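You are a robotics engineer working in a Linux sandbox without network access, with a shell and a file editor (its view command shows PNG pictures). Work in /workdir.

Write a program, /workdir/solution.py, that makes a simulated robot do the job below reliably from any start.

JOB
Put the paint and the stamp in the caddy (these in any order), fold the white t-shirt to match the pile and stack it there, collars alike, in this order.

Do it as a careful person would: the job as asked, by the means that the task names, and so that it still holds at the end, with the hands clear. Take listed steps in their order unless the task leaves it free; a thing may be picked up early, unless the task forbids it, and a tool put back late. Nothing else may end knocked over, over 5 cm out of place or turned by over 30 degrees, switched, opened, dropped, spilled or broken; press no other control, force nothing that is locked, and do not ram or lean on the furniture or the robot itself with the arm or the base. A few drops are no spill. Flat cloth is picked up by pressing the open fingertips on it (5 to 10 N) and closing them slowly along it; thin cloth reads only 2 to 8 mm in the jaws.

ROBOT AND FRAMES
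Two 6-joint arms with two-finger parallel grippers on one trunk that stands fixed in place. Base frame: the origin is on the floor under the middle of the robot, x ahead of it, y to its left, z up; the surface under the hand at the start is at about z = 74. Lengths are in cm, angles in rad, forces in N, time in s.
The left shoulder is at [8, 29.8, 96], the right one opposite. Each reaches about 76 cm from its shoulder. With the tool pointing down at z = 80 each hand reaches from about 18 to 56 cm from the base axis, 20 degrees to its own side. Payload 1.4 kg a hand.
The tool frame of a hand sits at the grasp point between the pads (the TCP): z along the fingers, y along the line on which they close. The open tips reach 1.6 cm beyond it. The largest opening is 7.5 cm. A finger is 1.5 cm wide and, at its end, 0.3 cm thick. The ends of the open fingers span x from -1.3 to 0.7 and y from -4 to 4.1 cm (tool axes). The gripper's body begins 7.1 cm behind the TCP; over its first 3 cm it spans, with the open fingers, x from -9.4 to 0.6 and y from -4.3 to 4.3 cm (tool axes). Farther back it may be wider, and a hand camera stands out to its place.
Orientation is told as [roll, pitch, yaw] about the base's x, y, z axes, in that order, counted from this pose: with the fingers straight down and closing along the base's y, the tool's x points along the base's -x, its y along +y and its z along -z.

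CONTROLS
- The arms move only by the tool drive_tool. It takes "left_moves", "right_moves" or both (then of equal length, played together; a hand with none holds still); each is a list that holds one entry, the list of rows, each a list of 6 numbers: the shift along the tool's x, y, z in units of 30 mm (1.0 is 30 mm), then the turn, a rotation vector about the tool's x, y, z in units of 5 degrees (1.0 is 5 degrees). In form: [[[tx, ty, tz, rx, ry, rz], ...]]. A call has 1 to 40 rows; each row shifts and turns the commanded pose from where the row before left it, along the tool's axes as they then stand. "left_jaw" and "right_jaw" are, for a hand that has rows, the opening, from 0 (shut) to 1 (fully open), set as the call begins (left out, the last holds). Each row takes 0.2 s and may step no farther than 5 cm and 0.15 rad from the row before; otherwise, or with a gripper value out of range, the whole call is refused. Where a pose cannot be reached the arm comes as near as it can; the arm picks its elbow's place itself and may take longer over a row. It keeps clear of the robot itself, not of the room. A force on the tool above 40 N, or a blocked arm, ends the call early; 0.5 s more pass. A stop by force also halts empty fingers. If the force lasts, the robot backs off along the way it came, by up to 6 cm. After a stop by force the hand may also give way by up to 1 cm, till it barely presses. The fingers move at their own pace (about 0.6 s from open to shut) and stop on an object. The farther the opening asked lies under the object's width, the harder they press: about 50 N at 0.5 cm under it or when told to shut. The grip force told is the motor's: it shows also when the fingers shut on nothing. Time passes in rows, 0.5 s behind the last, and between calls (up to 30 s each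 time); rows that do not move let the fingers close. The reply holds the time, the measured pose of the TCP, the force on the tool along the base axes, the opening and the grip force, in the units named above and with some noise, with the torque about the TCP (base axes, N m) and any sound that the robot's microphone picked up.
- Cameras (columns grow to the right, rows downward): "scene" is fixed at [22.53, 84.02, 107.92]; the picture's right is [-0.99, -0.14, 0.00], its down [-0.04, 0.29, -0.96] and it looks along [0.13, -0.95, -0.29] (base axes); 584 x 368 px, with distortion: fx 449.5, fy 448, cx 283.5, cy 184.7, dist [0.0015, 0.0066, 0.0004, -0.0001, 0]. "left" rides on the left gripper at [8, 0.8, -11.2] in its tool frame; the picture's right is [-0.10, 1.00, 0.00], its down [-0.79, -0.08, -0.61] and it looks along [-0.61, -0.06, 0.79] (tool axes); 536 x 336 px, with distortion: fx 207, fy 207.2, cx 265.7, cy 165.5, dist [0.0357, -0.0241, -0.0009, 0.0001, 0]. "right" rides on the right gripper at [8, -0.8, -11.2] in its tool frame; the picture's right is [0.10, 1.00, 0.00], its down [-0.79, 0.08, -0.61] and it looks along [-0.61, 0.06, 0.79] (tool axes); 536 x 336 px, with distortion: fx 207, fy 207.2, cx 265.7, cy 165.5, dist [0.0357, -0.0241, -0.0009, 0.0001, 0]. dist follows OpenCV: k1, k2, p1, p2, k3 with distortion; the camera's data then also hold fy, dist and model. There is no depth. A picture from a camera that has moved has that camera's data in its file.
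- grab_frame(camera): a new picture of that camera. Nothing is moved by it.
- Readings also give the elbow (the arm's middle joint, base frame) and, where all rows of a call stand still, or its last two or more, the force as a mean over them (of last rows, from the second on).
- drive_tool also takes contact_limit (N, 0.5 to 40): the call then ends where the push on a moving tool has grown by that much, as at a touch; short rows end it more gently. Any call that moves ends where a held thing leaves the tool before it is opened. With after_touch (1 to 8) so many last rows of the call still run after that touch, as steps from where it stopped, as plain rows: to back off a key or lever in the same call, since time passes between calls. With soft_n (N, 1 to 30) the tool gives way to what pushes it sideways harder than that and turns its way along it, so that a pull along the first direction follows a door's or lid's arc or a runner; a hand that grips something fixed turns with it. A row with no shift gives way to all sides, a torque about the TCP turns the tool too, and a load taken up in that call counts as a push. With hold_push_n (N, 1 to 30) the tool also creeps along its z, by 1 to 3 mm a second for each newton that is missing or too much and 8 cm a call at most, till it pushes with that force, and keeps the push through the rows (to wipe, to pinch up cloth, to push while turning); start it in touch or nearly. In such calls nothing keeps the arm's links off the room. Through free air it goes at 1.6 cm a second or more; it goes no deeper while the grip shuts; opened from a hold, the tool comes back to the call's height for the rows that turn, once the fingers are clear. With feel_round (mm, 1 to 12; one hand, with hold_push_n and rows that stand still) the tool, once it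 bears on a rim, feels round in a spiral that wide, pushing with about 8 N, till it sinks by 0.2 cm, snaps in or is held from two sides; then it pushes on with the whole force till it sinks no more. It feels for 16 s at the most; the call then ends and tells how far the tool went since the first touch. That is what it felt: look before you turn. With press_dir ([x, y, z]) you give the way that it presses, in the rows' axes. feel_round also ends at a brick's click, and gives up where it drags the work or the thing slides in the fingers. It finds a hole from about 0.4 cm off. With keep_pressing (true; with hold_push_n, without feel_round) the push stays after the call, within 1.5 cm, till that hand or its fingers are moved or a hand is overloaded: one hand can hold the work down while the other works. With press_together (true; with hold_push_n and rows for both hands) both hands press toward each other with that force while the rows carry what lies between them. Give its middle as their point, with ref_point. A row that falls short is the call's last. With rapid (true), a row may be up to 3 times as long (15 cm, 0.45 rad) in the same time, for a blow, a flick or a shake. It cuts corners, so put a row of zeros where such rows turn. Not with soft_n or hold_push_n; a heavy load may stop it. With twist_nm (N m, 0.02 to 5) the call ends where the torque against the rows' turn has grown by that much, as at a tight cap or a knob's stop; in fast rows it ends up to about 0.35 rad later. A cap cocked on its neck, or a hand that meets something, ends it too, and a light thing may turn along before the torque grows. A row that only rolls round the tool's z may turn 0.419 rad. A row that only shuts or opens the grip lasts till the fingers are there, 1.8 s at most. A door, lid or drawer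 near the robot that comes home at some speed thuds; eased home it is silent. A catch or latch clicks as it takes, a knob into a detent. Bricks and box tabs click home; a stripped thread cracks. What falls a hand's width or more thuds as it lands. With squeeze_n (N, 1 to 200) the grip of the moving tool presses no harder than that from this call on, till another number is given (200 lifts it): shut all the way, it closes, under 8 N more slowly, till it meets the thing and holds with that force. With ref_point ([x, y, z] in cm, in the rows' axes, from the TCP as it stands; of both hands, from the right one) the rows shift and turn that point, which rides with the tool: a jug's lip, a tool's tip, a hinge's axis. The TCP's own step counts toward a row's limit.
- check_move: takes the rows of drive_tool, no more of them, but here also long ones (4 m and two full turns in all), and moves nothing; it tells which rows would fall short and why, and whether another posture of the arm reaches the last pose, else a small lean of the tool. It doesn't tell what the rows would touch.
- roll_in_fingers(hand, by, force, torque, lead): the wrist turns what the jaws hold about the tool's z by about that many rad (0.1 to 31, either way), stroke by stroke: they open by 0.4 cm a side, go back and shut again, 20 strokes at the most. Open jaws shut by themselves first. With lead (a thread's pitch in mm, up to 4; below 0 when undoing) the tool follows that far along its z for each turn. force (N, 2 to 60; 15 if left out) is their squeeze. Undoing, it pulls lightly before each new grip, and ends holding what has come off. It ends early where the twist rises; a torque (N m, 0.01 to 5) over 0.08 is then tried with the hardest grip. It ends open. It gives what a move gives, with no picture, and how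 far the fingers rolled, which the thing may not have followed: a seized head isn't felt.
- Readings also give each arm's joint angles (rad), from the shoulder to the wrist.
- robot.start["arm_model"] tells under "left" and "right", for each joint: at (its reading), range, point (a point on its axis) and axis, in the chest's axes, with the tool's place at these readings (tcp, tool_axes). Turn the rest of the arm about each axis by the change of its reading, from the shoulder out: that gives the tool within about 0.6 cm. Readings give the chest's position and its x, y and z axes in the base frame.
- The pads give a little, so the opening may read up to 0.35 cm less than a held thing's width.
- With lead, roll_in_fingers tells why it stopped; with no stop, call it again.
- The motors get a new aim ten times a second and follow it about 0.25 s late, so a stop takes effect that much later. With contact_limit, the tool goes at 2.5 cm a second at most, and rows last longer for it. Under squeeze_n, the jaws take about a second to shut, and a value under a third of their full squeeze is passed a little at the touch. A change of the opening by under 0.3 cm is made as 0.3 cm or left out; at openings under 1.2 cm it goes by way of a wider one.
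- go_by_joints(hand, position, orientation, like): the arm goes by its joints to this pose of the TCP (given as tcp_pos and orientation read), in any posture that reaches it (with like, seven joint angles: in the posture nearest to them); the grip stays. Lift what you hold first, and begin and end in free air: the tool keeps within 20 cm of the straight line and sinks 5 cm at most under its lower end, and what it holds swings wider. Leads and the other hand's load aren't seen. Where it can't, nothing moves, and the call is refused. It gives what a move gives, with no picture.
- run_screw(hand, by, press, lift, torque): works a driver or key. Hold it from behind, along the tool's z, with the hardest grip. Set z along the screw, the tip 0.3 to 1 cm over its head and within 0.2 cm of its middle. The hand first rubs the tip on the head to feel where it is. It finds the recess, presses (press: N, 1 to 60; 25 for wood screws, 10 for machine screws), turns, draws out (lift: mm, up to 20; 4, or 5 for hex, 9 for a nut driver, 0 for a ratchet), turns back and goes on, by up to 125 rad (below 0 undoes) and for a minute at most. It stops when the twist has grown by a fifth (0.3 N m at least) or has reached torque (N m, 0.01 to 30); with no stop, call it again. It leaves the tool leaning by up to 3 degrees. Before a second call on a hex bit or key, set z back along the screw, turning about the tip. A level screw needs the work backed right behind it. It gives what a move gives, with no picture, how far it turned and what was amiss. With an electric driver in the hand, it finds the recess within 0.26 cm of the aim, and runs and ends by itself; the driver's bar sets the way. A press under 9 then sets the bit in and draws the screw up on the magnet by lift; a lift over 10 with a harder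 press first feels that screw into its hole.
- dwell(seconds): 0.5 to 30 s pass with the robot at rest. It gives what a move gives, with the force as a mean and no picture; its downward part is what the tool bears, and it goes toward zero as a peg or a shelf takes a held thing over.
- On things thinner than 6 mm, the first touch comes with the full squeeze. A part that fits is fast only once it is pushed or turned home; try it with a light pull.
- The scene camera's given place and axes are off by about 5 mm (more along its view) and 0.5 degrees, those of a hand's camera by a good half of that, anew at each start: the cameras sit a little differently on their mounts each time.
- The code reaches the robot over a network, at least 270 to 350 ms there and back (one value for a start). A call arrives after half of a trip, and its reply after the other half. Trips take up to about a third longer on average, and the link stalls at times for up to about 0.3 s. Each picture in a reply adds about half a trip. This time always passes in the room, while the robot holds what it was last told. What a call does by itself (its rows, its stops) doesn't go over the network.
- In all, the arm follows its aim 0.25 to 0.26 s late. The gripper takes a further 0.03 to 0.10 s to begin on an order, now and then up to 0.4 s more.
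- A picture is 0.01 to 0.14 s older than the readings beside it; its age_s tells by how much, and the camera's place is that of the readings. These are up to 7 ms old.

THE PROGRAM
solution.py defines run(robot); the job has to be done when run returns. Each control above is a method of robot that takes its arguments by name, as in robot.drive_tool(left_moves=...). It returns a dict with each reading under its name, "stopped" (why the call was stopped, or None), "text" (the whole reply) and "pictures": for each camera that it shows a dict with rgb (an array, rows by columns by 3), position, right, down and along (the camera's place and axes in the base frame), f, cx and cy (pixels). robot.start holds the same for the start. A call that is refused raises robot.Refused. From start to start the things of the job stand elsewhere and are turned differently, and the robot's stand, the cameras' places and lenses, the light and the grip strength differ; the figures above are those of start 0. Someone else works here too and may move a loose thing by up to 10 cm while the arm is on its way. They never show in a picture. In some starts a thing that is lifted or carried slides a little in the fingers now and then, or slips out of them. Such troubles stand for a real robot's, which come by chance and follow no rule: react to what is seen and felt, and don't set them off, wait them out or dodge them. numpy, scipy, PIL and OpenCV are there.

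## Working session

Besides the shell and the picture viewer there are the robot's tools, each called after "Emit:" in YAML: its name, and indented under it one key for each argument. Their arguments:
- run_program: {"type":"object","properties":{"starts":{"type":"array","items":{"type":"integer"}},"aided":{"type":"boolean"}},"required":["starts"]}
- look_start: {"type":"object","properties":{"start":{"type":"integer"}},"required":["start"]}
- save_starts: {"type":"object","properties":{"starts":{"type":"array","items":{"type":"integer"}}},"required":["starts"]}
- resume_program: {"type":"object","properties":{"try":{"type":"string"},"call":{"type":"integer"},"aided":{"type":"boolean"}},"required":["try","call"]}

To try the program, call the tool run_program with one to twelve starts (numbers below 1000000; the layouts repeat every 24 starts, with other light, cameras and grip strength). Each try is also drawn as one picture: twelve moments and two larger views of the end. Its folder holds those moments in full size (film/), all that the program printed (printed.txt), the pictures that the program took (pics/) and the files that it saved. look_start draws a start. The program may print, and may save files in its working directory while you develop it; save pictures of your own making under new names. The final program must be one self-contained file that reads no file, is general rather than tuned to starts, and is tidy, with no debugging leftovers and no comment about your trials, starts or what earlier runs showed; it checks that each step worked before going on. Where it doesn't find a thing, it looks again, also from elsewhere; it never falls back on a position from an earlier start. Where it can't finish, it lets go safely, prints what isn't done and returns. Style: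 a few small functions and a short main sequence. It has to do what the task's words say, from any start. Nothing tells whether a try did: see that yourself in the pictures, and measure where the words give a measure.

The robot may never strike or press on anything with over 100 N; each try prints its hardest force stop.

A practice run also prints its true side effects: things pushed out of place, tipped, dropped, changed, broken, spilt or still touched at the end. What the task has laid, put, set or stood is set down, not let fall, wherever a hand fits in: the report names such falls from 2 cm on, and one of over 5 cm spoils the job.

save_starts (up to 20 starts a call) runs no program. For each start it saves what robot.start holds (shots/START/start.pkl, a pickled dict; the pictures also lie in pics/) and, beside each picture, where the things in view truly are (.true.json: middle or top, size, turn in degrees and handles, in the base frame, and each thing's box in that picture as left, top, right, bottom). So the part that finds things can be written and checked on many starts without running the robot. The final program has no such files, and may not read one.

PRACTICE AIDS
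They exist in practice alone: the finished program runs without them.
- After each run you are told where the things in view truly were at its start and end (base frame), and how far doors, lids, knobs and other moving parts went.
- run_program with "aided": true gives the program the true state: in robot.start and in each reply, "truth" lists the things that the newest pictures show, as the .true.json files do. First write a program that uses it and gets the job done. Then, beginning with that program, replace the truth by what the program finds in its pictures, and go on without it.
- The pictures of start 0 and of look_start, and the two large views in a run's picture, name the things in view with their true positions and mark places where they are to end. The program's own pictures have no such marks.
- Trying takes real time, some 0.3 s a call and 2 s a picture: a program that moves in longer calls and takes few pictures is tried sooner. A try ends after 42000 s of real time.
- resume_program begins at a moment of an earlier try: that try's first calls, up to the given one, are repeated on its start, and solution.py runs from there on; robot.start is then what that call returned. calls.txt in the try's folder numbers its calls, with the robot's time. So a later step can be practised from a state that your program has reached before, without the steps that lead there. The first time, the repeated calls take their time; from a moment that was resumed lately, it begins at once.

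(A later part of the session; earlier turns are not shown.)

View /workdir/dev/v1.png

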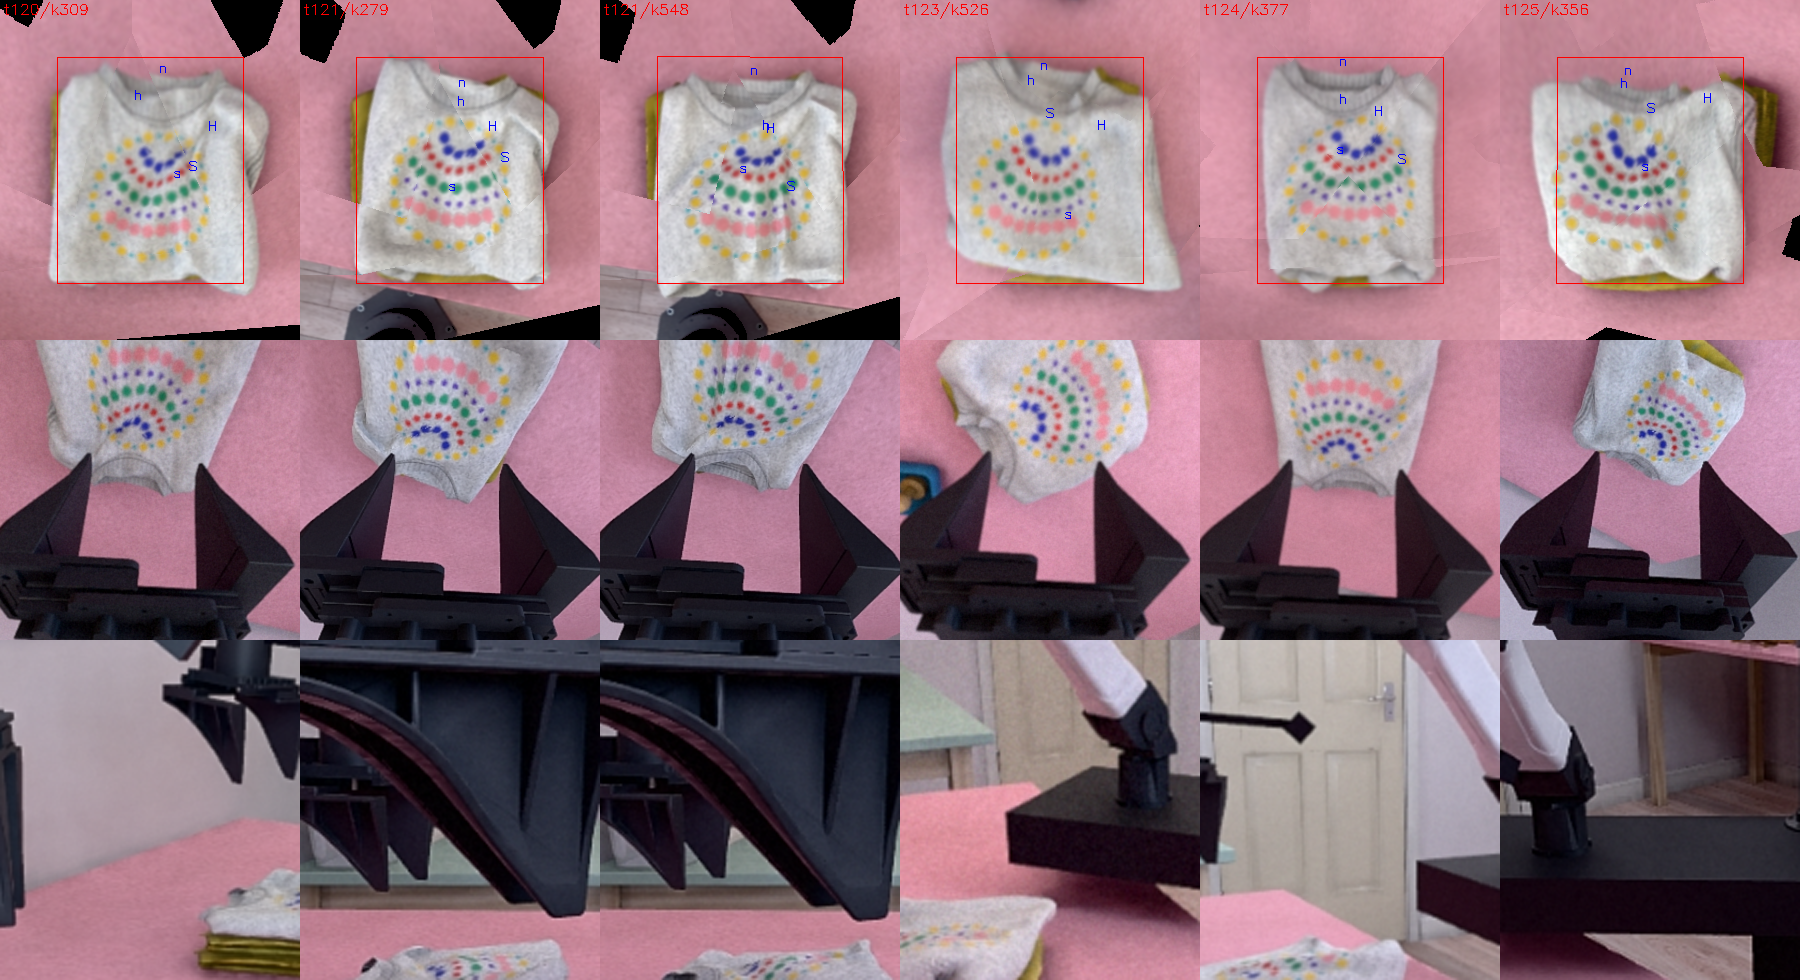

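View /workdir/dev/v2.png

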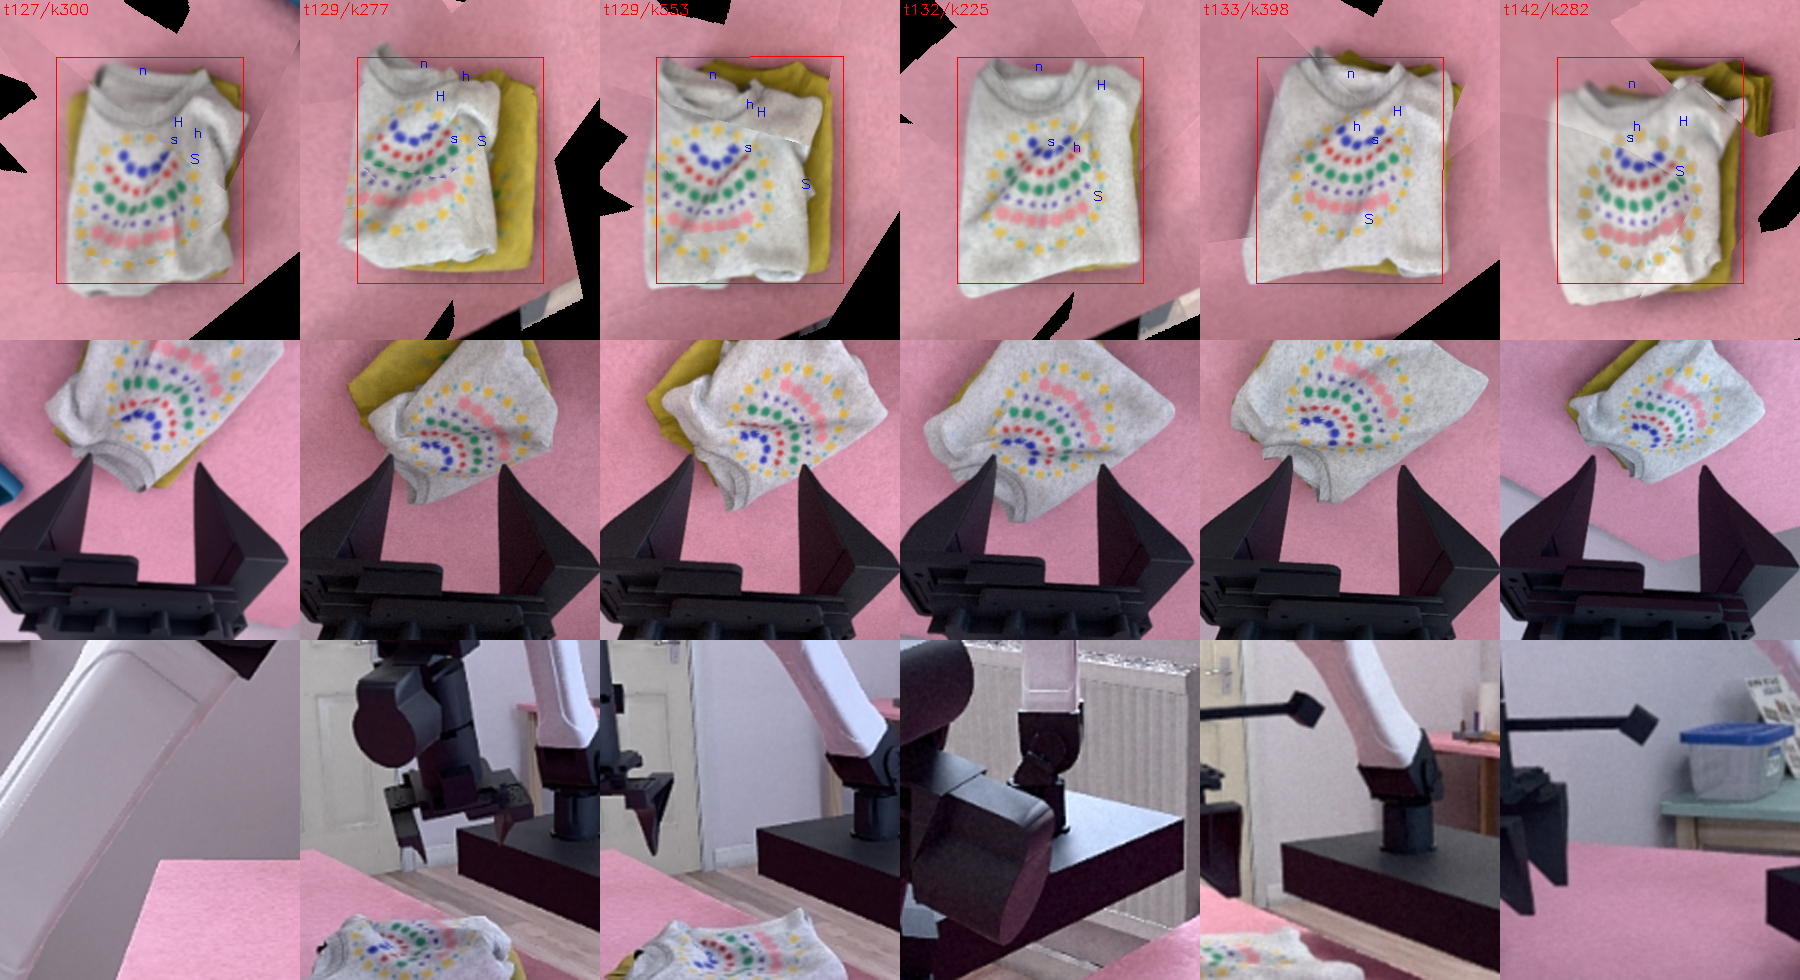

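```bash
cd /workdir/dev; cat p7_cloth.py; cat devtools.py | head -80
```

```text
# ---------------------------------------------------------------- handling cloth

STIFFNESS = np.array([9000.0, 9000.0, 3000.0])


def tips_at(xy, height, R):
    """The pose that has the lowest point of the shut fingertips at a height over a place."""
    return at(xy, height + 0.8 * abs(R[2, 0])) - R @ [-0.3, 0, TIP], R


def tips(rig, hand):
    p, R = rig.pose(hand)
    return p + R @ [-0.3, 0, TIP] - (TABLE + 0.8 * abs(R[2, 0])) * UP


def ground(rig, xy):
    """The height of what lies under a place: the pile or the table."""
    return PILE.height * (np.abs(rig.things[PILE].site.local(xy)) < [11.3, 9.3]).all()


def pressed(hand, pose, force):
    """The aim at which the soft joints push straight down with a force at a read pose."""
    q = joints(hand, *pose)[0]
    links, R = chain(hand, q)
    levers = (pose[0] - links[:3])[:, :2] @ way(q[0])
    bent, bent_axes = chain(hand, q + np.r_[0, force * levers / STIFFNESS, 0, 0])
    return pose[0] + bent[-1] - links[-1], bent_axes @ R.T @ pose[1]


def pinch_options(rig, hand, xy, yaw, leeway):
    """Cost and pose of pinches with level fingertips at a yaw or, less gladly, its opposite, give or take a leeway."""
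    options = []
    for off, back in product(np.linspace(-leeway, leeway, 1 + 2 * int(leeway / 0.24)), (0, np.pi)):
        twist = abs(wrap(yaw + back + off - azimuth(hand, xy)))
        options += [(0.01 * twist + 0.04 * (back + abs(off) + abs(tilt - 0.3)),
                     tips_at(xy, ground(rig, xy) + 2, attitude(yaw + back + off, tilt)))
                    for tilt in np.arange(-0.48, 0.85, 0.12) if twist < 2.2]
    return options


def plan_corners(rig, corners):
    """For each hand's corner (place, heading) the place and tool axes of the best pinch; and the room that they leave."""
    poses, room = choose(rig, {h: pinch_options(rig, h, xy, easier_yaw(h, xy, xy, yaw, 0)[0], 1.0)
                               for h, (xy, yaw) in corners.items()}, 4.0)
    return {h: (xy, poses[h][1]) for h, (xy, yaw) in corners.items()}, room


def plan_line(rig, places, goals, yaw):
    """The same for a line with a place for each hand, with the wrists set for carrying it to goals."""
    turned = bearing_of(goals) - bearing_of(places)
    poses, room = choose(rig, {h: pinch_options(rig, h, xy, easier_yaw(h, xy, goals[h], yaw, turned)[0], 0.3)
                               for h, xy in places.items()}, 4.5)
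    return {h: (xy, poses[h][1]) for h, xy in places.items()}, room


def bearing_of(places):
    """The heading of the line from the right hand's place to the left one's, counted from straight across."""
    line = places["left"] - places["right"]
    return np.arctan2(-line[..., 0], line[..., 1])


def easier_yaw(hand, start, end, yaw, turned):
    """Of a yaw and its opposite, the one that twists a wrist less on a way along which it is turned; and how much."""
    change = turned - azimuth(hand, end) + azimuth(hand, start)
    midway = wrap(2 * (yaw - azimuth(hand, start)) + change) / 2
    return azimuth(hand, start) + midway - change / 2, abs(midway) + abs(change) / 2


def expect(rig, places, within):
    for hand, place in places.items():
        if np.linalg.norm(tips(rig, hand) - place) > within:
            raise Missed(f"the {hand} hand fell short")


def press_on(rig, spots, width, force=6.0):
    """Set open fingertips down; spots hold a place and tool axes for each hand."""
    def poses(height):
        return {h: tips_at(xy, ground(rig, xy) + height, R) for h, (xy, R) in spots.items()}

    idle = {h: parked(h) for h in HANDS if h not in spots and not holding(rig, h)}
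    rig.travel(poses(3.5) | idle, jaws={h: width for h in spots})
    expect(rig, {h: [*xy, ground(rig, xy) + 3.5] for h, (xy, R) in spots.items()}, 2.5)
    rig.move({h: [pose] for h, pose in poses(2).items()}, step=2.5)
    touch = {h: rig.as_read(h, pose) for h, pose in poses(0).items()}
    rig.drive({h: [between(rig.aim[h], p, 0.5), p] + [pressed(h, p, force * k / 3) for k in (1, 2, 3)]
               for h, p in touch.items()}, pressing=True)


def pinch(rig, spots, width=3.5):
    """Press open fingertips on cloth, shut them and lift a little; a hand that comes up empty presses again, harder."""
    for force in (6.0, 9.0):
        press_on(rig, spots, width, force)
        rig.grip({h: 0 for h in spots}, rows=1)
        rig.move({h: [tips_at(xy, ground(rig, xy) + 2.5, R)] for h, (xy, R) in spots.items()}, step=1.2,
                 jaws={h: 0 for h in spots})
        spots = {h: spot for h, spot in spots.items() if not holding(rig, h)}
        if not spots:
            return
    raise Missed("a pinch is empty")


def holding(rig, hand):
    return 0.05 < rig.opening(hand) < 2.0


def span(rig):
    return np.linalg.norm(tips(rig, "left") - tips(rig, "right"))


def twist_of(hand, pose):
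    """How far a tool is turned about its own axis from its arm's heading."""
    across = perp(way(azimuth(hand, pose[0]))) @ (pose[1] @ DOWN)[:2]
    return float(np.arctan2(across[0], across[1]))


def carrying_options(hand, point, twist, lean):
    """Cost and pose of ways to have the fingertips at a point (x, y, height), leaning outward as wished."""
    bearing = azimuth(hand, point)
    return [(0.03 * abs(tilt - lean) + 0.15 * abs(roll),
             tips_at(point, point[2], turn(np.r_[way(bearing), 0] * roll) @ attitude(bearing + twist, tilt, bearing)))
            for tilt in np.arange(-0.6, 1.9, 0.1) for roll in (0, -0.3, 0.3)]


def sweep(rig, paths, yaws=None, lean=0.3, step=3.5, within=5.0, **options):
    """Carry what the hands hold along paths of (x, y, height), in step, turning them to some yaws on the way."""
    paths = {h: np.vstack([tips(rig, h), path]) for h, path in paths.items()}
    lengths = np.max([np.linalg.norm(np.diff(path, axis=0), axis=1) for path in paths.values()], 0)
    marks = np.r_[0, np.cumsum(lengths)]
    first = {h: twist_of(h, rig.pose(h)) for h in paths}
    last = {h: np.clip(wrap(yaws[h] - azimuth(h, paths[h][-1])) if yaws else first[h], -1.8, 1.8) for h in paths}
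    stops = []
    for s in np.concatenate([np.linspace(a, b, 2 + int((b - a) / 12))[1:] for a, b in zip(marks, marks[1:])]):
        poses, room = choose(rig, {h: carrying_options(h, [np.interp(s, marks, c) for c in path.T],
                                                       first[h] + s / marks[-1] * (last[h] - first[h]), lean)
                                   for h, path in paths.items()}, 2.0)
        stops.append(poses)
        if room < 0.03: log('   stop', room, len(poses) > 1 and apart(poses), *[p[0] for p in poses.values()]) #DEV
    rig.move({h: [poses[h] for poses in stops] for h in paths}, step=step, swing=0.14, **options)
    expect(rig, {h: path[-1] for h, path in paths.items()}, within)
    if not all(holding(rig, h) for h in paths):
        raise Missed("the cloth has slipped out")


def lay(rig, site, half, path, yaws=None, **options):
    """Carry the line of cloth between the hands till it lies across a site, and along a path of (ahead, height) there."""
    now = {h: tips(rig, h) for h in HANDS}
    first, turned = bearing_of(now), bearing_of(site.ends(0, half)) - bearing_of(now)
    start, goal = (now["left"] + now["right"]) / 2, np.r_[site(path[0][0], 0), path[0][1]]
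    stops = []
    for share in np.linspace(0, 1, 2 + int(max(abs(turned) / 0.4, np.linalg.norm(goal - start) / 15)))[1:]:
        middle = start + [share, share, share ** 0.5 if goal[2] > start[2] else share] * (goal - start)
        width = span(rig) / 2 + share ** 0.5 * (abs(half) - span(rig) / 2)
        stops.append((Site(middle[:2], first + share * turned).ends(0, width), middle[2]))
    stops += [(site.ends(ahead, half), height) for ahead, height in path[1:]]
    yaws = yaws or {h: twist_of(h, rig.pose(h)) + azimuth(h, now[h]) + turned for h in HANDS}
    sweep(rig, {h: [(*places[h], height) for places, height in stops] for h in HANDS}, yaws, pressing=True, **options)


def let_go(rig, hands, width=3.5):
    rig.grip({h: width for h in hands}, rows=1, squeeze_n=200)
    rig.move({h: [rig.raised(h, rig.pose(h), min(rig.pose(h)[0][2] + rise, TABLE + 50)) for rise in (2, 8)] for h in hands})


# ---- development only
import time as _time, pickle as _pickle, builtins as _b, os as _os
np.set_printoptions(precision=2, suppress=True, linewidth=200)
def log(*a):
    with open('log.txt','a') as f: _b.print(*a,file=f)
class Spy:
    def __init__(s,robot):
        s._r=robot; s.start=robot.start; s.Refused=robot.Refused; s.n=0; s.t0=_time.time(); s.truth=robot.start.get('truth'); s.rig=None; s.tag=''; s.piles=[]; s.last=None
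    def __getattr__(s,name):
        def f(**kw):
            r=getattr(s._r,name)(**kw); s.n+=1
            if r.get('truth'):
                s.truth=r['truth']; s.piles=[t for t in s.truth if 'yellow' in t['name'] and t['centre'][2]>76] or s.piles; s.last=next((t for t in s.truth if t['name'].startswith('white')),s.last)
            if 'left_tcp_pos' in r:
                hs=[h for h in HANDS if h+'_moves' in kw] or HANDS
                extra=[l[:170] for l in r['text'].split('\n') if not l.startswith(('left_','right_','t:','chest','left joints','right joints'))]
                def P(h):
                    R=Rotation.from_euler('xyz',r[h+'_orientation']).as_matrix()@DOWN
                    return corrected(h,(np.array(r[h+'_tcp_pos']),R),s.rig.error[h])[0] if s.rig else 0
                import inspect
                who='/'.join(fr.function for fr in inspect.stack(0)[1:7][::-1] if fr.function not in('drive','run','<module>','f','_run_code','_run_module_as_main'))
                log(f"#{s.n} t={r['t']} w={_time.time()-s.t0:.0f} {who[-40:]}",*[f"| {h[0]} {P(h)} F{r[h+'_force']} o{r[h+'_opening']} g{r[h+'_gripper_force']}" for h in hs],*extra)
            return r
        return f
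    def shirt(s):
        return s.last
def _strip(o):
    import copy
    return o
def save(name,obj):
    class P(_pickle.Pickler):
        def persistent_id(s,o):
            return 'robot' if isinstance(o,Spy) else 'K'+next(k for k in('PAINT','STAMP','CADDY','PILE','STACK') if globals()[k] is o) if isinstance(o,Kind) else None
        def reducer_override(s,o):
            if type(o).__module__==Rig.__module__ and not isinstance(o,type) and hasattr(o,'__dict__') and type(o).__name__ in globals():
                d=dict(o.__dict__)
                if isinstance(o,View):
                    for k in('shade','rgb','clear','known_hues'): d.pop(k)
                if isinstance(o,Rig): d['now']={k:v for k,v in d['now'].items() if k!='pictures'}; d.pop('dev',None)
                if isinstance(o,Grid): d['shape']=d.pop('xy').shape[:2]
                if isinstance(o,Table): d['inside']=d['inside'].astype('f2')
                return (dict,(),None,None,iter(list(d.items())+[('__cls__',type(o).__name__)]))
            return NotImplemented
    try:
        with open(name+'.pkl','wb') as f: P(f).dump(obj)
    except Exception as e: log('SAVE FAILED',name,repr(e)[:200])
def load(path,robot=None):
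    class U(_pickle.Unpickler):
        def persistent_load(s,pid): return robot if pid=='robot' else globals()[pid[1:]]
    memo={}; views=[]
    def fix(o):
        if id(o) in memo: return memo[id(o)]
        if isinstance(o,dict) and '__cls__' in o:
            c=globals()[o['__cls__']]; n=c.__new__(c); memo[id(o)]=n
            n.__dict__.update({k:fix(v) for k,v in o.items() if k!='__cls__'})
            if c is View: views.append(n)
            if c is Grid and 'shape' in o: n.xy=n.low+n.cell*np.stack(np.meshgrid(*map(np.arange,n.shape),indexing='ij'),-1)
            if c is Table: n.inside=n.inside.astype(float)
            return n
        if isinstance(o,dict): return {k:fix(v) for k,v in o.items()}
        if isinstance(o,(list,tuple)): return type(o)(fix(v) for v in o)
        return o
    raw=U(open(path,'rb')).load(); out=fix(raw)
    for v in views:
        rgb=np.asarray(v.lens['rgb'],np.float32)+4; v.shade=np.log(rgb.mean(2)); v.rgb=cv2.GaussianBlur(rgb,(0,0),0.8); v.clear=v.unhidden(); v.known_hues=None
    return out
def show(hues,seen=None):
    """hue raster -> BGR picture with x up, y left"""
    r,b,l=np.moveaxis(hues,-1,0); c=np.stack([b+0.1,0*r,r+0.36],-1); c=np.exp(c-c.max(-1,keepdims=True)+l[...,None]+5.2)
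    im=np.clip(c*1.15,0,255).astype('u1')
    if seen is not None: im[seen<=0]=0
    return np.ascontiguousarray(im[::-1,::-1])
def topx(grid,xy):
    i,j=(np.asarray(xy)[:2]-grid.low)/grid.cell; H,W=grid.xy.shape[:2]
    return int(round(W-1-j)),int(round(H-1-i))
def gridlines(im,grid,step=10):
    hi=grid.xy[-1,-1]
    for x in np.arange(np.ceil(grid.low[0]/step)*step,hi[0],step):
```

```bash
cd /workdir/dev; cat p3_rig.py
```

```text
# ---------------------------------------------------------------- moving

# Balls (x, y, z, radius) that cover the parts of an arm, each in the axes of its part.
LINKS = [np.linspace([0, 0, 6, 5.2], [0, 0, 28, 5.2], 5),
         np.vstack([np.linspace([-7.5, 0, 2.5, 4.6], [0.8, 0, 24, 4.0], 7)]
                   + [np.linspace([-4.8, y, 1.2, 2.7], [-2.1, y / 4, 11.3, 2.7], 4) for y in (-8, 8)]),
         np.array([(0, -1.1, 1, 4), (0, 1.1, 1, 4), (-6.3, 0, 5, 3.4), (-6.7, 0, 7.8, 3.4)])]
PALM = np.array([(-4.4, 0, z, 3.1) for z in (-19.6, -15.5, -11.5)] + [(8.4, 0, -12, 1.8), (4, 0, -12.5, 1.3)]
                + [(x, y, -6.9, 1.5) for x in (-8.2, -1.6) for y in (-5.1, -1.7, 1.7, 5.1)])
FINGER = np.array([(-0.2, 0.3, 1.2, 0.9), (-1.8, 0.4, -1.2, 1.3), (-4.5, 0.8, -3.3, 1.3), (-7.8, 1.2, -5.2, 1.2),
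                   (-0.4, 1.4, -4.6, 1.4)])


def arm_balls(hand, pose, opening):
    """The balls of an arm at a pose: those of its links, of its palm, and last those of its fingers."""
    q = joints(hand, *pose)[0]
    finger = FINGER + [0, opening / 2, 0, 0]
    frames = [turn(UP * q[0]) @ turn([0, angle, 0]) for angle in (q[1], q[1] + q[2], q[1:4].sum() + KINK)] + [pose[1]]
    parts = LINKS + [np.vstack([PALM, finger, finger * [1, -1, 1, 1]])]
    return np.vstack([np.column_stack([origin + balls[:, :3] @ axes.T, balls[:, 3]])
                      for origin, axes, balls in zip([*chain(hand, q)[0][:3], pose[0]], frames, parts)])


class Rig:
    """The robot, steered by world poses: pairs of a TCP and the tool's axes."""

    def __init__(self, robot):
        self.robot, self.now = robot, robot.start
        self.error = {h: np.zeros(len(ERROR_SIZE)) for h in HANDS}
        self.cast = {h: np.zeros(2) for h in HANDS}
        self.aim = {h: self.read(h) for h in HANDS}
        self.table, self.things, self.obstacles = None, {}, {}
        self.heap, self.shirt, self.cuffs = None, None, None
        self.mounts = {h: View(self, h, robot.start["pictures"][h]).mount[0] for h in HANDS}

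    def note(self, thing):
        self.things[thing.kind], self.obstacles[thing.kind.name] = thing, thing.posts()
        return thing

    @contextmanager
    def ignoring(self, *names):
        """Leave some obstacles out of account for a while."""
        hidden = {name: self.obstacles.pop(name) for name in names if name in self.obstacles}
        try:
            yield
        finally:
            self.obstacles = hidden | self.obstacles

    @contextmanager
    def minding(self, cloth, height):
        """Count places that the shirt covers as an obstacle for a while."""
        self.obstacles["shirt"] = np.array([(*xy, 1.5, height) for xy in cloth])
        try:
            yield
        finally:
            del self.obstacles["shirt"]

    def read(self, hand):
        R = Rotation.from_euler("xyz", self.now[hand + "_orientation"]).as_matrix() @ DOWN
        return np.array(self.now[hand + "_tcp_pos"], float), R

    def pose(self, hand):
        return corrected(hand, self.read(hand), self.error[hand])

    def opening(self, hand):
        return self.now[hand + "_opening"]

    def as_read(self, hand, pose):
        p, R = pose
        for _ in range(3):
            q, Q = corrected(hand, (p, R), self.error[hand])
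            p, R = p + pose[0] - q, pose[1] @ Q.T @ R
        return p, R

    def stance(self, hand, pose, opening):
        """The arm's balls at a pose, and its room: above zero where it's clear of its shelf, the table and the things."""
        p, R = corrected(hand, pose, self.error[hand])
        read = 2 * pose[0] - p, pose[1] @ R.T @ pose[1]
        room, balls = joints(hand, *read)[1], arm_balls(hand, read, opening)
        lower = balls[len(LINKS[0]):]
        gaps = np.linalg.norm(np.maximum(np.abs(lower[:, :3]) - [16.6, 43.7, 87], 0), axis=1)
        xy, height = (lower[:, :2] + pose[0][:2] - read[0][:2]), lower[:, 2] + pose[0][2] - read[0][2] - TABLE
        gaps = np.minimum(gaps, np.where((lower[:, :3] - read[0]) @ read[1][:, 2] < -4, height - 0.5, np.inf))
        for posts in self.obstacles.values():
            aside = np.maximum(cdist(xy, posts[:, :2]) - posts[:, 2], 0)
            gaps = np.minimum(gaps, np.hypot(aside, np.maximum(height[:, None] - posts[:, 3], 0)).min(1) - 0.5)
        return min(room, (gaps - lower[:, 3] - 0.5).min() / 10), balls

    def room(self, hand, pose, opening=4.5):
        return self.stance(hand, pose, opening)[0]

    def look(self, hand):
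        """A picture, taken again if the arm had not yet come to rest."""
        for _ in range(3):
            view = View(self, hand, self.robot.grab_frame(camera=hand)["pictures"][hand])
            if np.linalg.norm(view.mount[0] - self.mounts[hand]) < 0.3:
                break
            self.now = self.robot.dwell(seconds=0.5)
        return view

    def play(self, paths, **options):
        """One call of the robot, with a row for each read pose."""
        for hand, path in paths.items():
            rows = [np.r_[R.T @ (q - p) / 3, Rotation.from_matrix(R.T @ Q).as_rotvec(degrees=True) / 5].tolist()
                    for (p, R), (q, Q) in zip([self.aim[hand]] + path, path)]
            options[hand + "_moves"], self.aim[hand] = [rows], path[-1]
        self.now = self.robot.drive_tool(**options)

    def drive(self, paths, jaws=None, pressing=False, **options):
        """Play lists of read poses; tell whether they ran to their end.  A row that an arm nearly reaches is passed over."""
        count = max(map(len, paths.values()))
        paths = {h: path + path[-1:] * (count - len(path)) for h, path in paths.items()}
        options.update({h + "_jaw": float(np.clip(width / 7.5, 0, 1)) for h, width in (jaws or {}).items()})
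        for _ in range(count // 40 + 7):
            self.play({h: path[:40] for h, path in paths.items()}, **options)
            whole = not self.now["stopped"] and "out of reach" not in self.now["text"]
            for hand in paths:
                if not whole:
                    self.aim[hand] = self.read(hand)
                elif not pressing:
                    self.aim[hand] = between(self.aim[hand], self.read(hand), 0.4)
            near = re.search(r"\(row (\d+):[^)]*short by [0-2]\.", self.now["text"])
            paths = {h: path[int(near[1]) if near else 40:] for h, path in paths.items()}
            if self.now["stopped"] or not (whole or near) or not all(paths.values()):
                return whole
            rows = max(rows_for(self.aim[h], path[0], 4.8, 0.145) for h, path in paths.items())
            paths = {h: [between(self.aim[h], path[0], i / rows) for i in range(1, rows)] + path for h, path in paths.items()}
        return False

    def move(self, goals, step=3.0, swing=0.12, hold=0, **options):
        """Take hands in step through their lists of world poses, along straight lines."""
        legs = {h: [self.aim[h]] + [self.as_read(h, pose) for pose in poses] for h, poses in goals.items()}
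        paths = {h: [] for h in goals}
        for k in range(min(map(len, legs.values())) - 1):
            rows = max(rows_for(leg[k], leg[k + 1], step, swing) for leg in legs.values())
            for hand, leg in legs.items():
                paths[hand] += [between(leg[k], leg[k + 1], (i + 1) / rows) for i in range(rows)]
        return self.drive({h: path + path[-1:] * hold for h, path in paths.items()}, **options)

    def raised(self, hand, pose, z):
        """A pose straight above another, leaning outward as far as the arm needs for it."""
        p = np.array([*pose[0][:2], z])
        axis = np.r_[-perp(way(azimuth(hand, p))), 0]
        poses = {lean: (p, turn(axis * lean) @ pose[1]) for lean in np.arange(0, 0.9, 0.05)}
        return poses[max(poses, key=lambda lean: min(joints(hand, *self.as_read(hand, poses[lean]))[1], 0.09) - 0.05 * lean)]

    def way_to(self, hand, goal):
        """Rows that take a hand to a pose by its joints, over whatever stands on the table."""
        ends = self.pose(hand), goal
        far = np.linalg.norm((ends[0][0] - goal[0])[:2]) > 3
        stops = [self.raised(hand, end, TABLE + 13) for end in ends if far and end[0][2] < TABLE + 12.5] + [goal]
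        stops = [self.aim[hand]] + [self.as_read(hand, stop) for stop in stops]
        return sum((by_joints(hand, a, b) for a, b in zip(stops, stops[1:])), [])

    def travel(self, goals, **options):
        """Take empty hands to world poses; one that can't go on draws back toward its own side and tries again."""
        for _ in range(3):
            paths = {h: self.way_to(h, goal) for h, goal in goals.items()}
            if len(paths) == 2:
                in_turn = [{h: paths[h], other(h): [self.aim[other(h)]] * len(paths[h]) + paths[other(h)]} for h in HANDS]
                paths = min([paths] + in_turn, key=crowding)
            self.drive(paths, **options)
            stuck = {h: self.aim[h] for h in goals if f"{h} hand out of reach" in self.now["text"]}
            if not stuck:
                return
            self.drive({h: [(p + 4 * unit(BASE[h] + [36, 0, -4] - p), R)] for h, (p, R) in stuck.items()})

    def settle(self, goals, within=0.25):
        """Make up for what friction holds the hands back by."""
        for _ in range(2):
            off = {h: [goal] for h, goal in goals.items() if np.linalg.norm(self.pose(h)[0] - goal[0]) > within}
            if not off:
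                return
            self.aim.update({h: self.read(h) for h in off})
            self.move(off)

    def grip(self, jaws, rows=3, **options):
        return self.drive({h: [self.aim[h]] * rows for h in jaws}, jaws, pressing=True, **options)


def gaps_between(left, right):
    """The gap between the two arms, for each set of balls of the left one and each of the right."""
    left, right = np.array(left), np.array(right)
    spans = cdist(left[..., :3].reshape(-1, 3), right[..., :3].reshape(-1, 3)).reshape(left.shape[:2] + right.shape[:2])
    return (spans - left[0, :, 3, None, None] - right[0, :, 3]).min((1, 3))


def apart(poses, opening=7.5):
    return gaps_between(*[[arm_balls(h, poses[h], opening)] for h in HANDS])[0, 0]


def crowding(paths):
    """By how much, summed over the rows of two paths, the arms come nearer to each other than is comfortable."""
    return sum(max(0, 7 - apart({h: path[min(k, len(path) - 1)] for h, path in paths.items()})) ** 4
               for k in range(max(map(len, paths.values()))))


def choose(rig, options, opening):
    """From each hand's list of (cost, pose): the poses that are best together, and the least room they leave."""
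    rooms, costs, balls, poses = [], [], [], []
    for hand in sorted(options):
        found = [(*rig.stance(hand, pose, opening), cost, pose) for cost, pose in options[hand]]
        found = sorted(found, key=lambda o: o[2] - min(o[0], 0.1))[:50]
        for column, values in zip((rooms, balls, costs, poses), zip(*found)):
            column.append(values)
    rooms, costs = list(np.meshgrid(*rooms, indexing="ij")), np.meshgrid(*costs, indexing="ij")
    if len(options) == 2:
        rooms.append((gaps_between(*balls) - 1) / 35)
    worth = np.minimum(rooms, 0.1).sum(0) + 3 * np.minimum(rooms, 0.02).sum(0) - np.sum(costs, 0)
    best = np.unravel_index(np.argmax(worth), worth.shape)
    return {h: found[k] for h, found, k in zip(sorted(options), poses, best)}, np.min(rooms, 0)[best]


def between(a, b, share):
    spin = Rotation.from_matrix(a[1].T @ b[1]).as_rotvec()
    return a[0] + share * (b[0] - a[0]), a[1] @ turn(share * spin)


def rows_for(a, b, step, swing):
    angle = Rotation.from_matrix(a[1].T @ b[1]).magnitude()
    return max(1, int(np.ceil(max(np.linalg.norm(b[0] - a[0]) / step, angle / swing))))


def by_joints(hand, a, b):
    """Rows from one pose to another along which the joints turn evenly."""
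    qa, qb = joints(hand, *a)[0], joints(hand, *b)[0]
    if rows_for(a, b, 20, 0.5) == 1:
        rows = rows_for(a, b, 4, 0.14)
        return [between(a, b, (i + 1) / rows) for i in range(rows)]
    for rows in range(rows_for(a, b, 4.5, 0.14), 100):
        path = [a] + [(p[-1], R) for p, R in (chain(hand, q) for q in np.linspace(qa, qb, rows + 1)[1:-1])] + [b]
        path = [(np.array([*p[:2], max(p[2], min(a[0][2], b[0][2]))]), R) for p, R in path]
        counts = [rows_for(s, t, 4.8, 0.145) for s, t in zip(path, path[1:])]
        if max(counts[1:-1], default=1) == 1:
            break
    return [between(s, t, (i + 1) / count) for s, t, count in zip(path, path[1:], counts) for i in range(count)]


def outlook(hand, swing, radius, height, yaw=0.0, tilt=0.0):
    """A pose given round an arm's base, in degrees that count toward the robot's middle."""
    swing, yaw = np.radians([swing, swing + yaw]) * (1 if hand == "right" else -1)
    return at(BASE[hand][:2] + radius * way(swing), height), attitude(yaw, np.radians(tilt), swing)


def vantage(rig, hand, xy, distance=32.0, twist=0.0):
    """The pose from which a hand's camera looks most steeply down on a place, or None."""
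    bearing = azimuth(hand, xy)
    for tilt in np.arange(-0.3, 1.0, 0.08):
        for share in (1.0, 0.85):
            R = attitude(bearing + twist, tilt, bearing)
            p = at(xy, 0) - R @ (distance * share * np.array([-0.29, 0, 0.96]) + [8, 0, -11.2])
            if p[2] > TABLE + 12.5 and rig.room(hand, (p, R), 7.5) > 0.09:
                return p, R
    return None


def nearer(xy):
    return "left" if xy[1] > 0 else "right"


def parked(hand):
    return outlook(hand, -35, 24, 26)
```

```bash
cd /workdir/runs; awk '/fold pinch/{f=1} f{print} /PACKET|MISSED/{if(f) exit}' 038_start129/log.txt | cut -c1-260
```

```text
fold pinch 0.08083810245805782
#251 t=538.0 w=3742 old_onto_pile/pinch/press_on/travel/play | l [49.52 10.79 79.54] F[-1.7, 0.4, 0.9] o5.38 g0.1 | r [33.43  5.9  79.51] F[-0.3, 0.3, 1.0] o5.4 g0.1
#252 t=539.0 w=3745 fold_onto_pile/pinch/press_on/move/play | l [49.26 10.75 77.84] F[0.8, -0.9, 0.6] o5.38 g0.2 | r [33.41  5.79 77.88] F[0.9, 1.2, 1.5] o5.4 g0.1
#253 t=540.9 w=3765 stack/fold_onto_pile/pinch/press_on/play | l [49.19 10.67 76.18] F[0.7, 1.4, 7.5] o5.38 g0.1 | r [33.55  6.   75.84] F[-1.5, -1.6, 8.5] o5.38 g0.0
#254 t=543.5 w=3837 and_stack/fold_onto_pile/pinch/grip/play | l [48.4  10.44 76.16] F[-3.8, 0.2, 8.1] o0.46 g58.6 | r [34.05  6.37 75.82] F[0.2, -1.3, 4.1] o0.17 g59.3
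#255 t=545.2 w=3896 and_stack/fold_onto_pile/pinch/move/play | l [47.92 10.44 77.33] F[-3.3, 1.4, -0.5] o0.46 g59.2 | r [34.25  6.16 77.99] F[4.0, 1.5, -1.6] o0.17 g58.7
#256 t=549.5 w=3995 fold_onto_pile/lift_line/sweep/move/play | l [ 47.2   10.36 111.6 ] F[1.6, -1.5, 3.5] o0.46 g59.3 | r [ 33.62   5.65 111.94] F[-0.1, -2.1, -4.6] o0.17 g58.5
#257 t=554.6 w=4090 fold_onto_pile/lay/sweep/move/play | l [ 34.95 -27.89 110.27] F[-4.4, 2.7, -0.6] o0.44 g58.9 | r [ 21.76 -23.21 110.43] F[3.4, -2.1, -1.4] o0.17 g59.4
FILM ([[39.3, -31.8, 89.6], [36.4, -32.7, 104.2], [32.6, -33.9, 96.8], [36.6, -21.9, 81.5]], [40.5, -31.9, 105.0], 111.6)
#259 t=558.9 w=4183 fold_onto_pile/lay/sweep/move/play | l [45.57 -8.92 88.9 ] F[0.0, -2.3, 1.1] o0.44 g59.2 | r [32.08 -4.44 88.85] F[0.5, -3.1, 1.7] o0.17 g59.0
   stop 0.029849767775926916 3.6005532856384046 [ 40.56 -21.54  82.73] [ 24.74 -15.53  82.75]
   stop -0.05287775649342577 -1.1922551327825275 [ 38.43 -25.18  80.6 ] [ 24.41 -18.52  81.13]
#260 t=562.0 w=4282 fold_onto_pile/lay/sweep/move/play | l [ 39.05 -21.66  82.67] F[-3.8, 3.7, 2.2] o0.44 g58.8 | r [ 25.72 -16.17  83.14] F[1.7, -1.0, 0.4] o0.17 g58.7 left hand out of reach, approached as far as the arm can: row 9 (row 9: the arm would meet 
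#261 t=563.1 w=4322 fold_onto_pile/lay/sweep/move/play | l [ 39.05 -21.67  82.67] F[-4.5, 4.2, 2.0] o0.44 g58.5 | r [ 25.72 -16.17  83.14] F[1.2, -1.6, 0.4] o0.17 g59.2 left hand out of reach, approached as far as the arm can: row 1 (row 1: the arm would meet 
#262 t=564.1 w=4359 fold_onto_pile/lay/sweep/move/play | l [ 39.05 -21.67  82.68] F[-3.6, 4.5, 2.1] o0.44 g59.0 | r [ 25.72 -16.17  83.14] F[1.2, -1.6, 0.6] o0.17 g59.1 left hand out of reach, approached as far as the arm can: row 1 (row 1: the arm would meet 
#263 t=565.2 w=4397 fold_onto_pile/lay/sweep/move/play | l [ 39.06 -21.66  82.68] F[-4.7, 3.8, 2.4] o0.44 g59.3 | r [ 25.73 -16.16  83.14] F[1.9, -2.3, 1.0] o0.17 g59.2 left hand out of reach, approached as far as the arm can: row 1 (row 1: the arm would meet 
#264 t=566.3 w=4440 fold_onto_pile/lay/sweep/move/play | l [ 39.06 -21.66  82.68] F[-4.2, 4.3, 1.9] o0.44 g59.1 | r [ 25.73 -16.16  83.14] F[2.0, -2.5, 0.7] o0.17 g59.2 left hand out of reach, approached as far as the arm can: row 1 (row 1: the arm would meet 
#265 t=567.4 w=4477 fold_onto_pile/lay/sweep/move/play | l [ 39.07 -21.66  82.68] F[-3.7, 3.9, 2.6] o0.44 g58.6 | r [ 25.73 -16.16  83.14] F[2.0, -1.9, 0.6] o0.17 g58.6 left hand out of reach, approached as far as the arm can: row 1 (row 1: the arm would meet 
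#266 t=568.5 w=4513 fold_onto_pile/lay/sweep/move/play | l [ 39.07 -21.66  82.68] F[-3.1, 3.8, 2.8] o0.44 g59.3 | r [ 25.73 -16.16  83.14] F[0.8, -2.3, 0.5] o0.17 g59.2 left hand out of reach, approached as far as the arm can: row 1 (row 1: the arm would meet 
#267 t=569.7 w=4555 nd_stack/fold_onto_pile/let_go/grip/play | l [ 40.   -22.4   83.31] F[1.8, -3.3, 1.7] o2.62 g0.1 | r [ 24.79 -16.27  82.7 ] F[0.6, 1.9, -1.0] o2.58 g0.2
#268 t=570.9 w=4585 nd_stack/fold_onto_pile/let_go/move/play | l [ 40.76 -22.51  84.27] F[-4.9, 8.1, -2.4] o2.64 g0.7 | r [ 24.32 -16.27  83.02] F[-0.2, -1.0, -1.1] o2.58 g0.0 right hand out of reach, approached as far as the arm can: row 1 (row 1: the arm wou
#269 t=572.0 w=4613 nd_stack/fold_onto_pile/let_go/move/play | l [ 40.39 -22.47  88.8 ] F[3.2, -4.3, 0.8] o2.62 g0.1 | r [ 24.66 -16.01  85.85] F[2.7, 2.0, -0.1] o2.58 g0.0 right hand out of reach, approached as far as the arm can: row 1 (row 1: the arm would 
#270 t=573.1 w=4631 nd_stack/fold_onto_pile/let_go/move/play | l [ 40.31 -22.27  89.33] F[-5.4, 8.2, -1.1] o2.62 g0.0 | r [ 24.49 -16.28  86.93] F[0.3, -0.6, -3.3] o2.58 g0.2 right hand out of reach, approached as far as the arm can: row 1 (row 1: the arm woul
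#271 t=574.5 w=4633 nd_stack/fold_onto_pile/let_go/move/play | l [ 40.01 -22.46  91.65] F[-4.5, 7.8, -2.7] o2.62 g0.1 | r [ 24.52 -16.22  87.09] F[0.6, -1.0, -1.2] o2.58 g0.1 right hand out of reach, approached as far as the arm can: row 1 (row 1: the arm woul
#272 t=581.0 w=4644 _stack/lies_neatly/see_shirt/travel/play | l [26.12 43.74 99.61] F[-0.1, 0.3, 1.3] o2.62 g0.1 | r [ 37.35 -18.14  92.79] F[-6.4, -1.3, -1.1] o7.47 g0.0
#274 t=583.1 w=4648 _stack/lies_neatly/see_shirt/travel/play | l [25.9  43.72 99.74] F[0.9, 1.0, -0.2] o2.62 g0.1 | r [ 44.22 -21.76  92.55] F[-2.7, -0.2, -0.8] o7.47 g0.2
#276 t=586.2 w=4653 _stack/lies_neatly/see_shirt/travel/play | l [25.68 43.73 99.83] F[0.7, 0.0, 0.3] o2.62 g0.0 | r [ 31.2  -17.28  91.46] F[3.3, 2.7, 0.4] o7.47 g0.1
PACKET [-9.49 10.5  -4.5   9.95] size [19.99 14.46] out [2.1  0.74] print [-0.87  0.83] area 280.0625 pile [ 35.74 -18.35] 5.812624637984973
```

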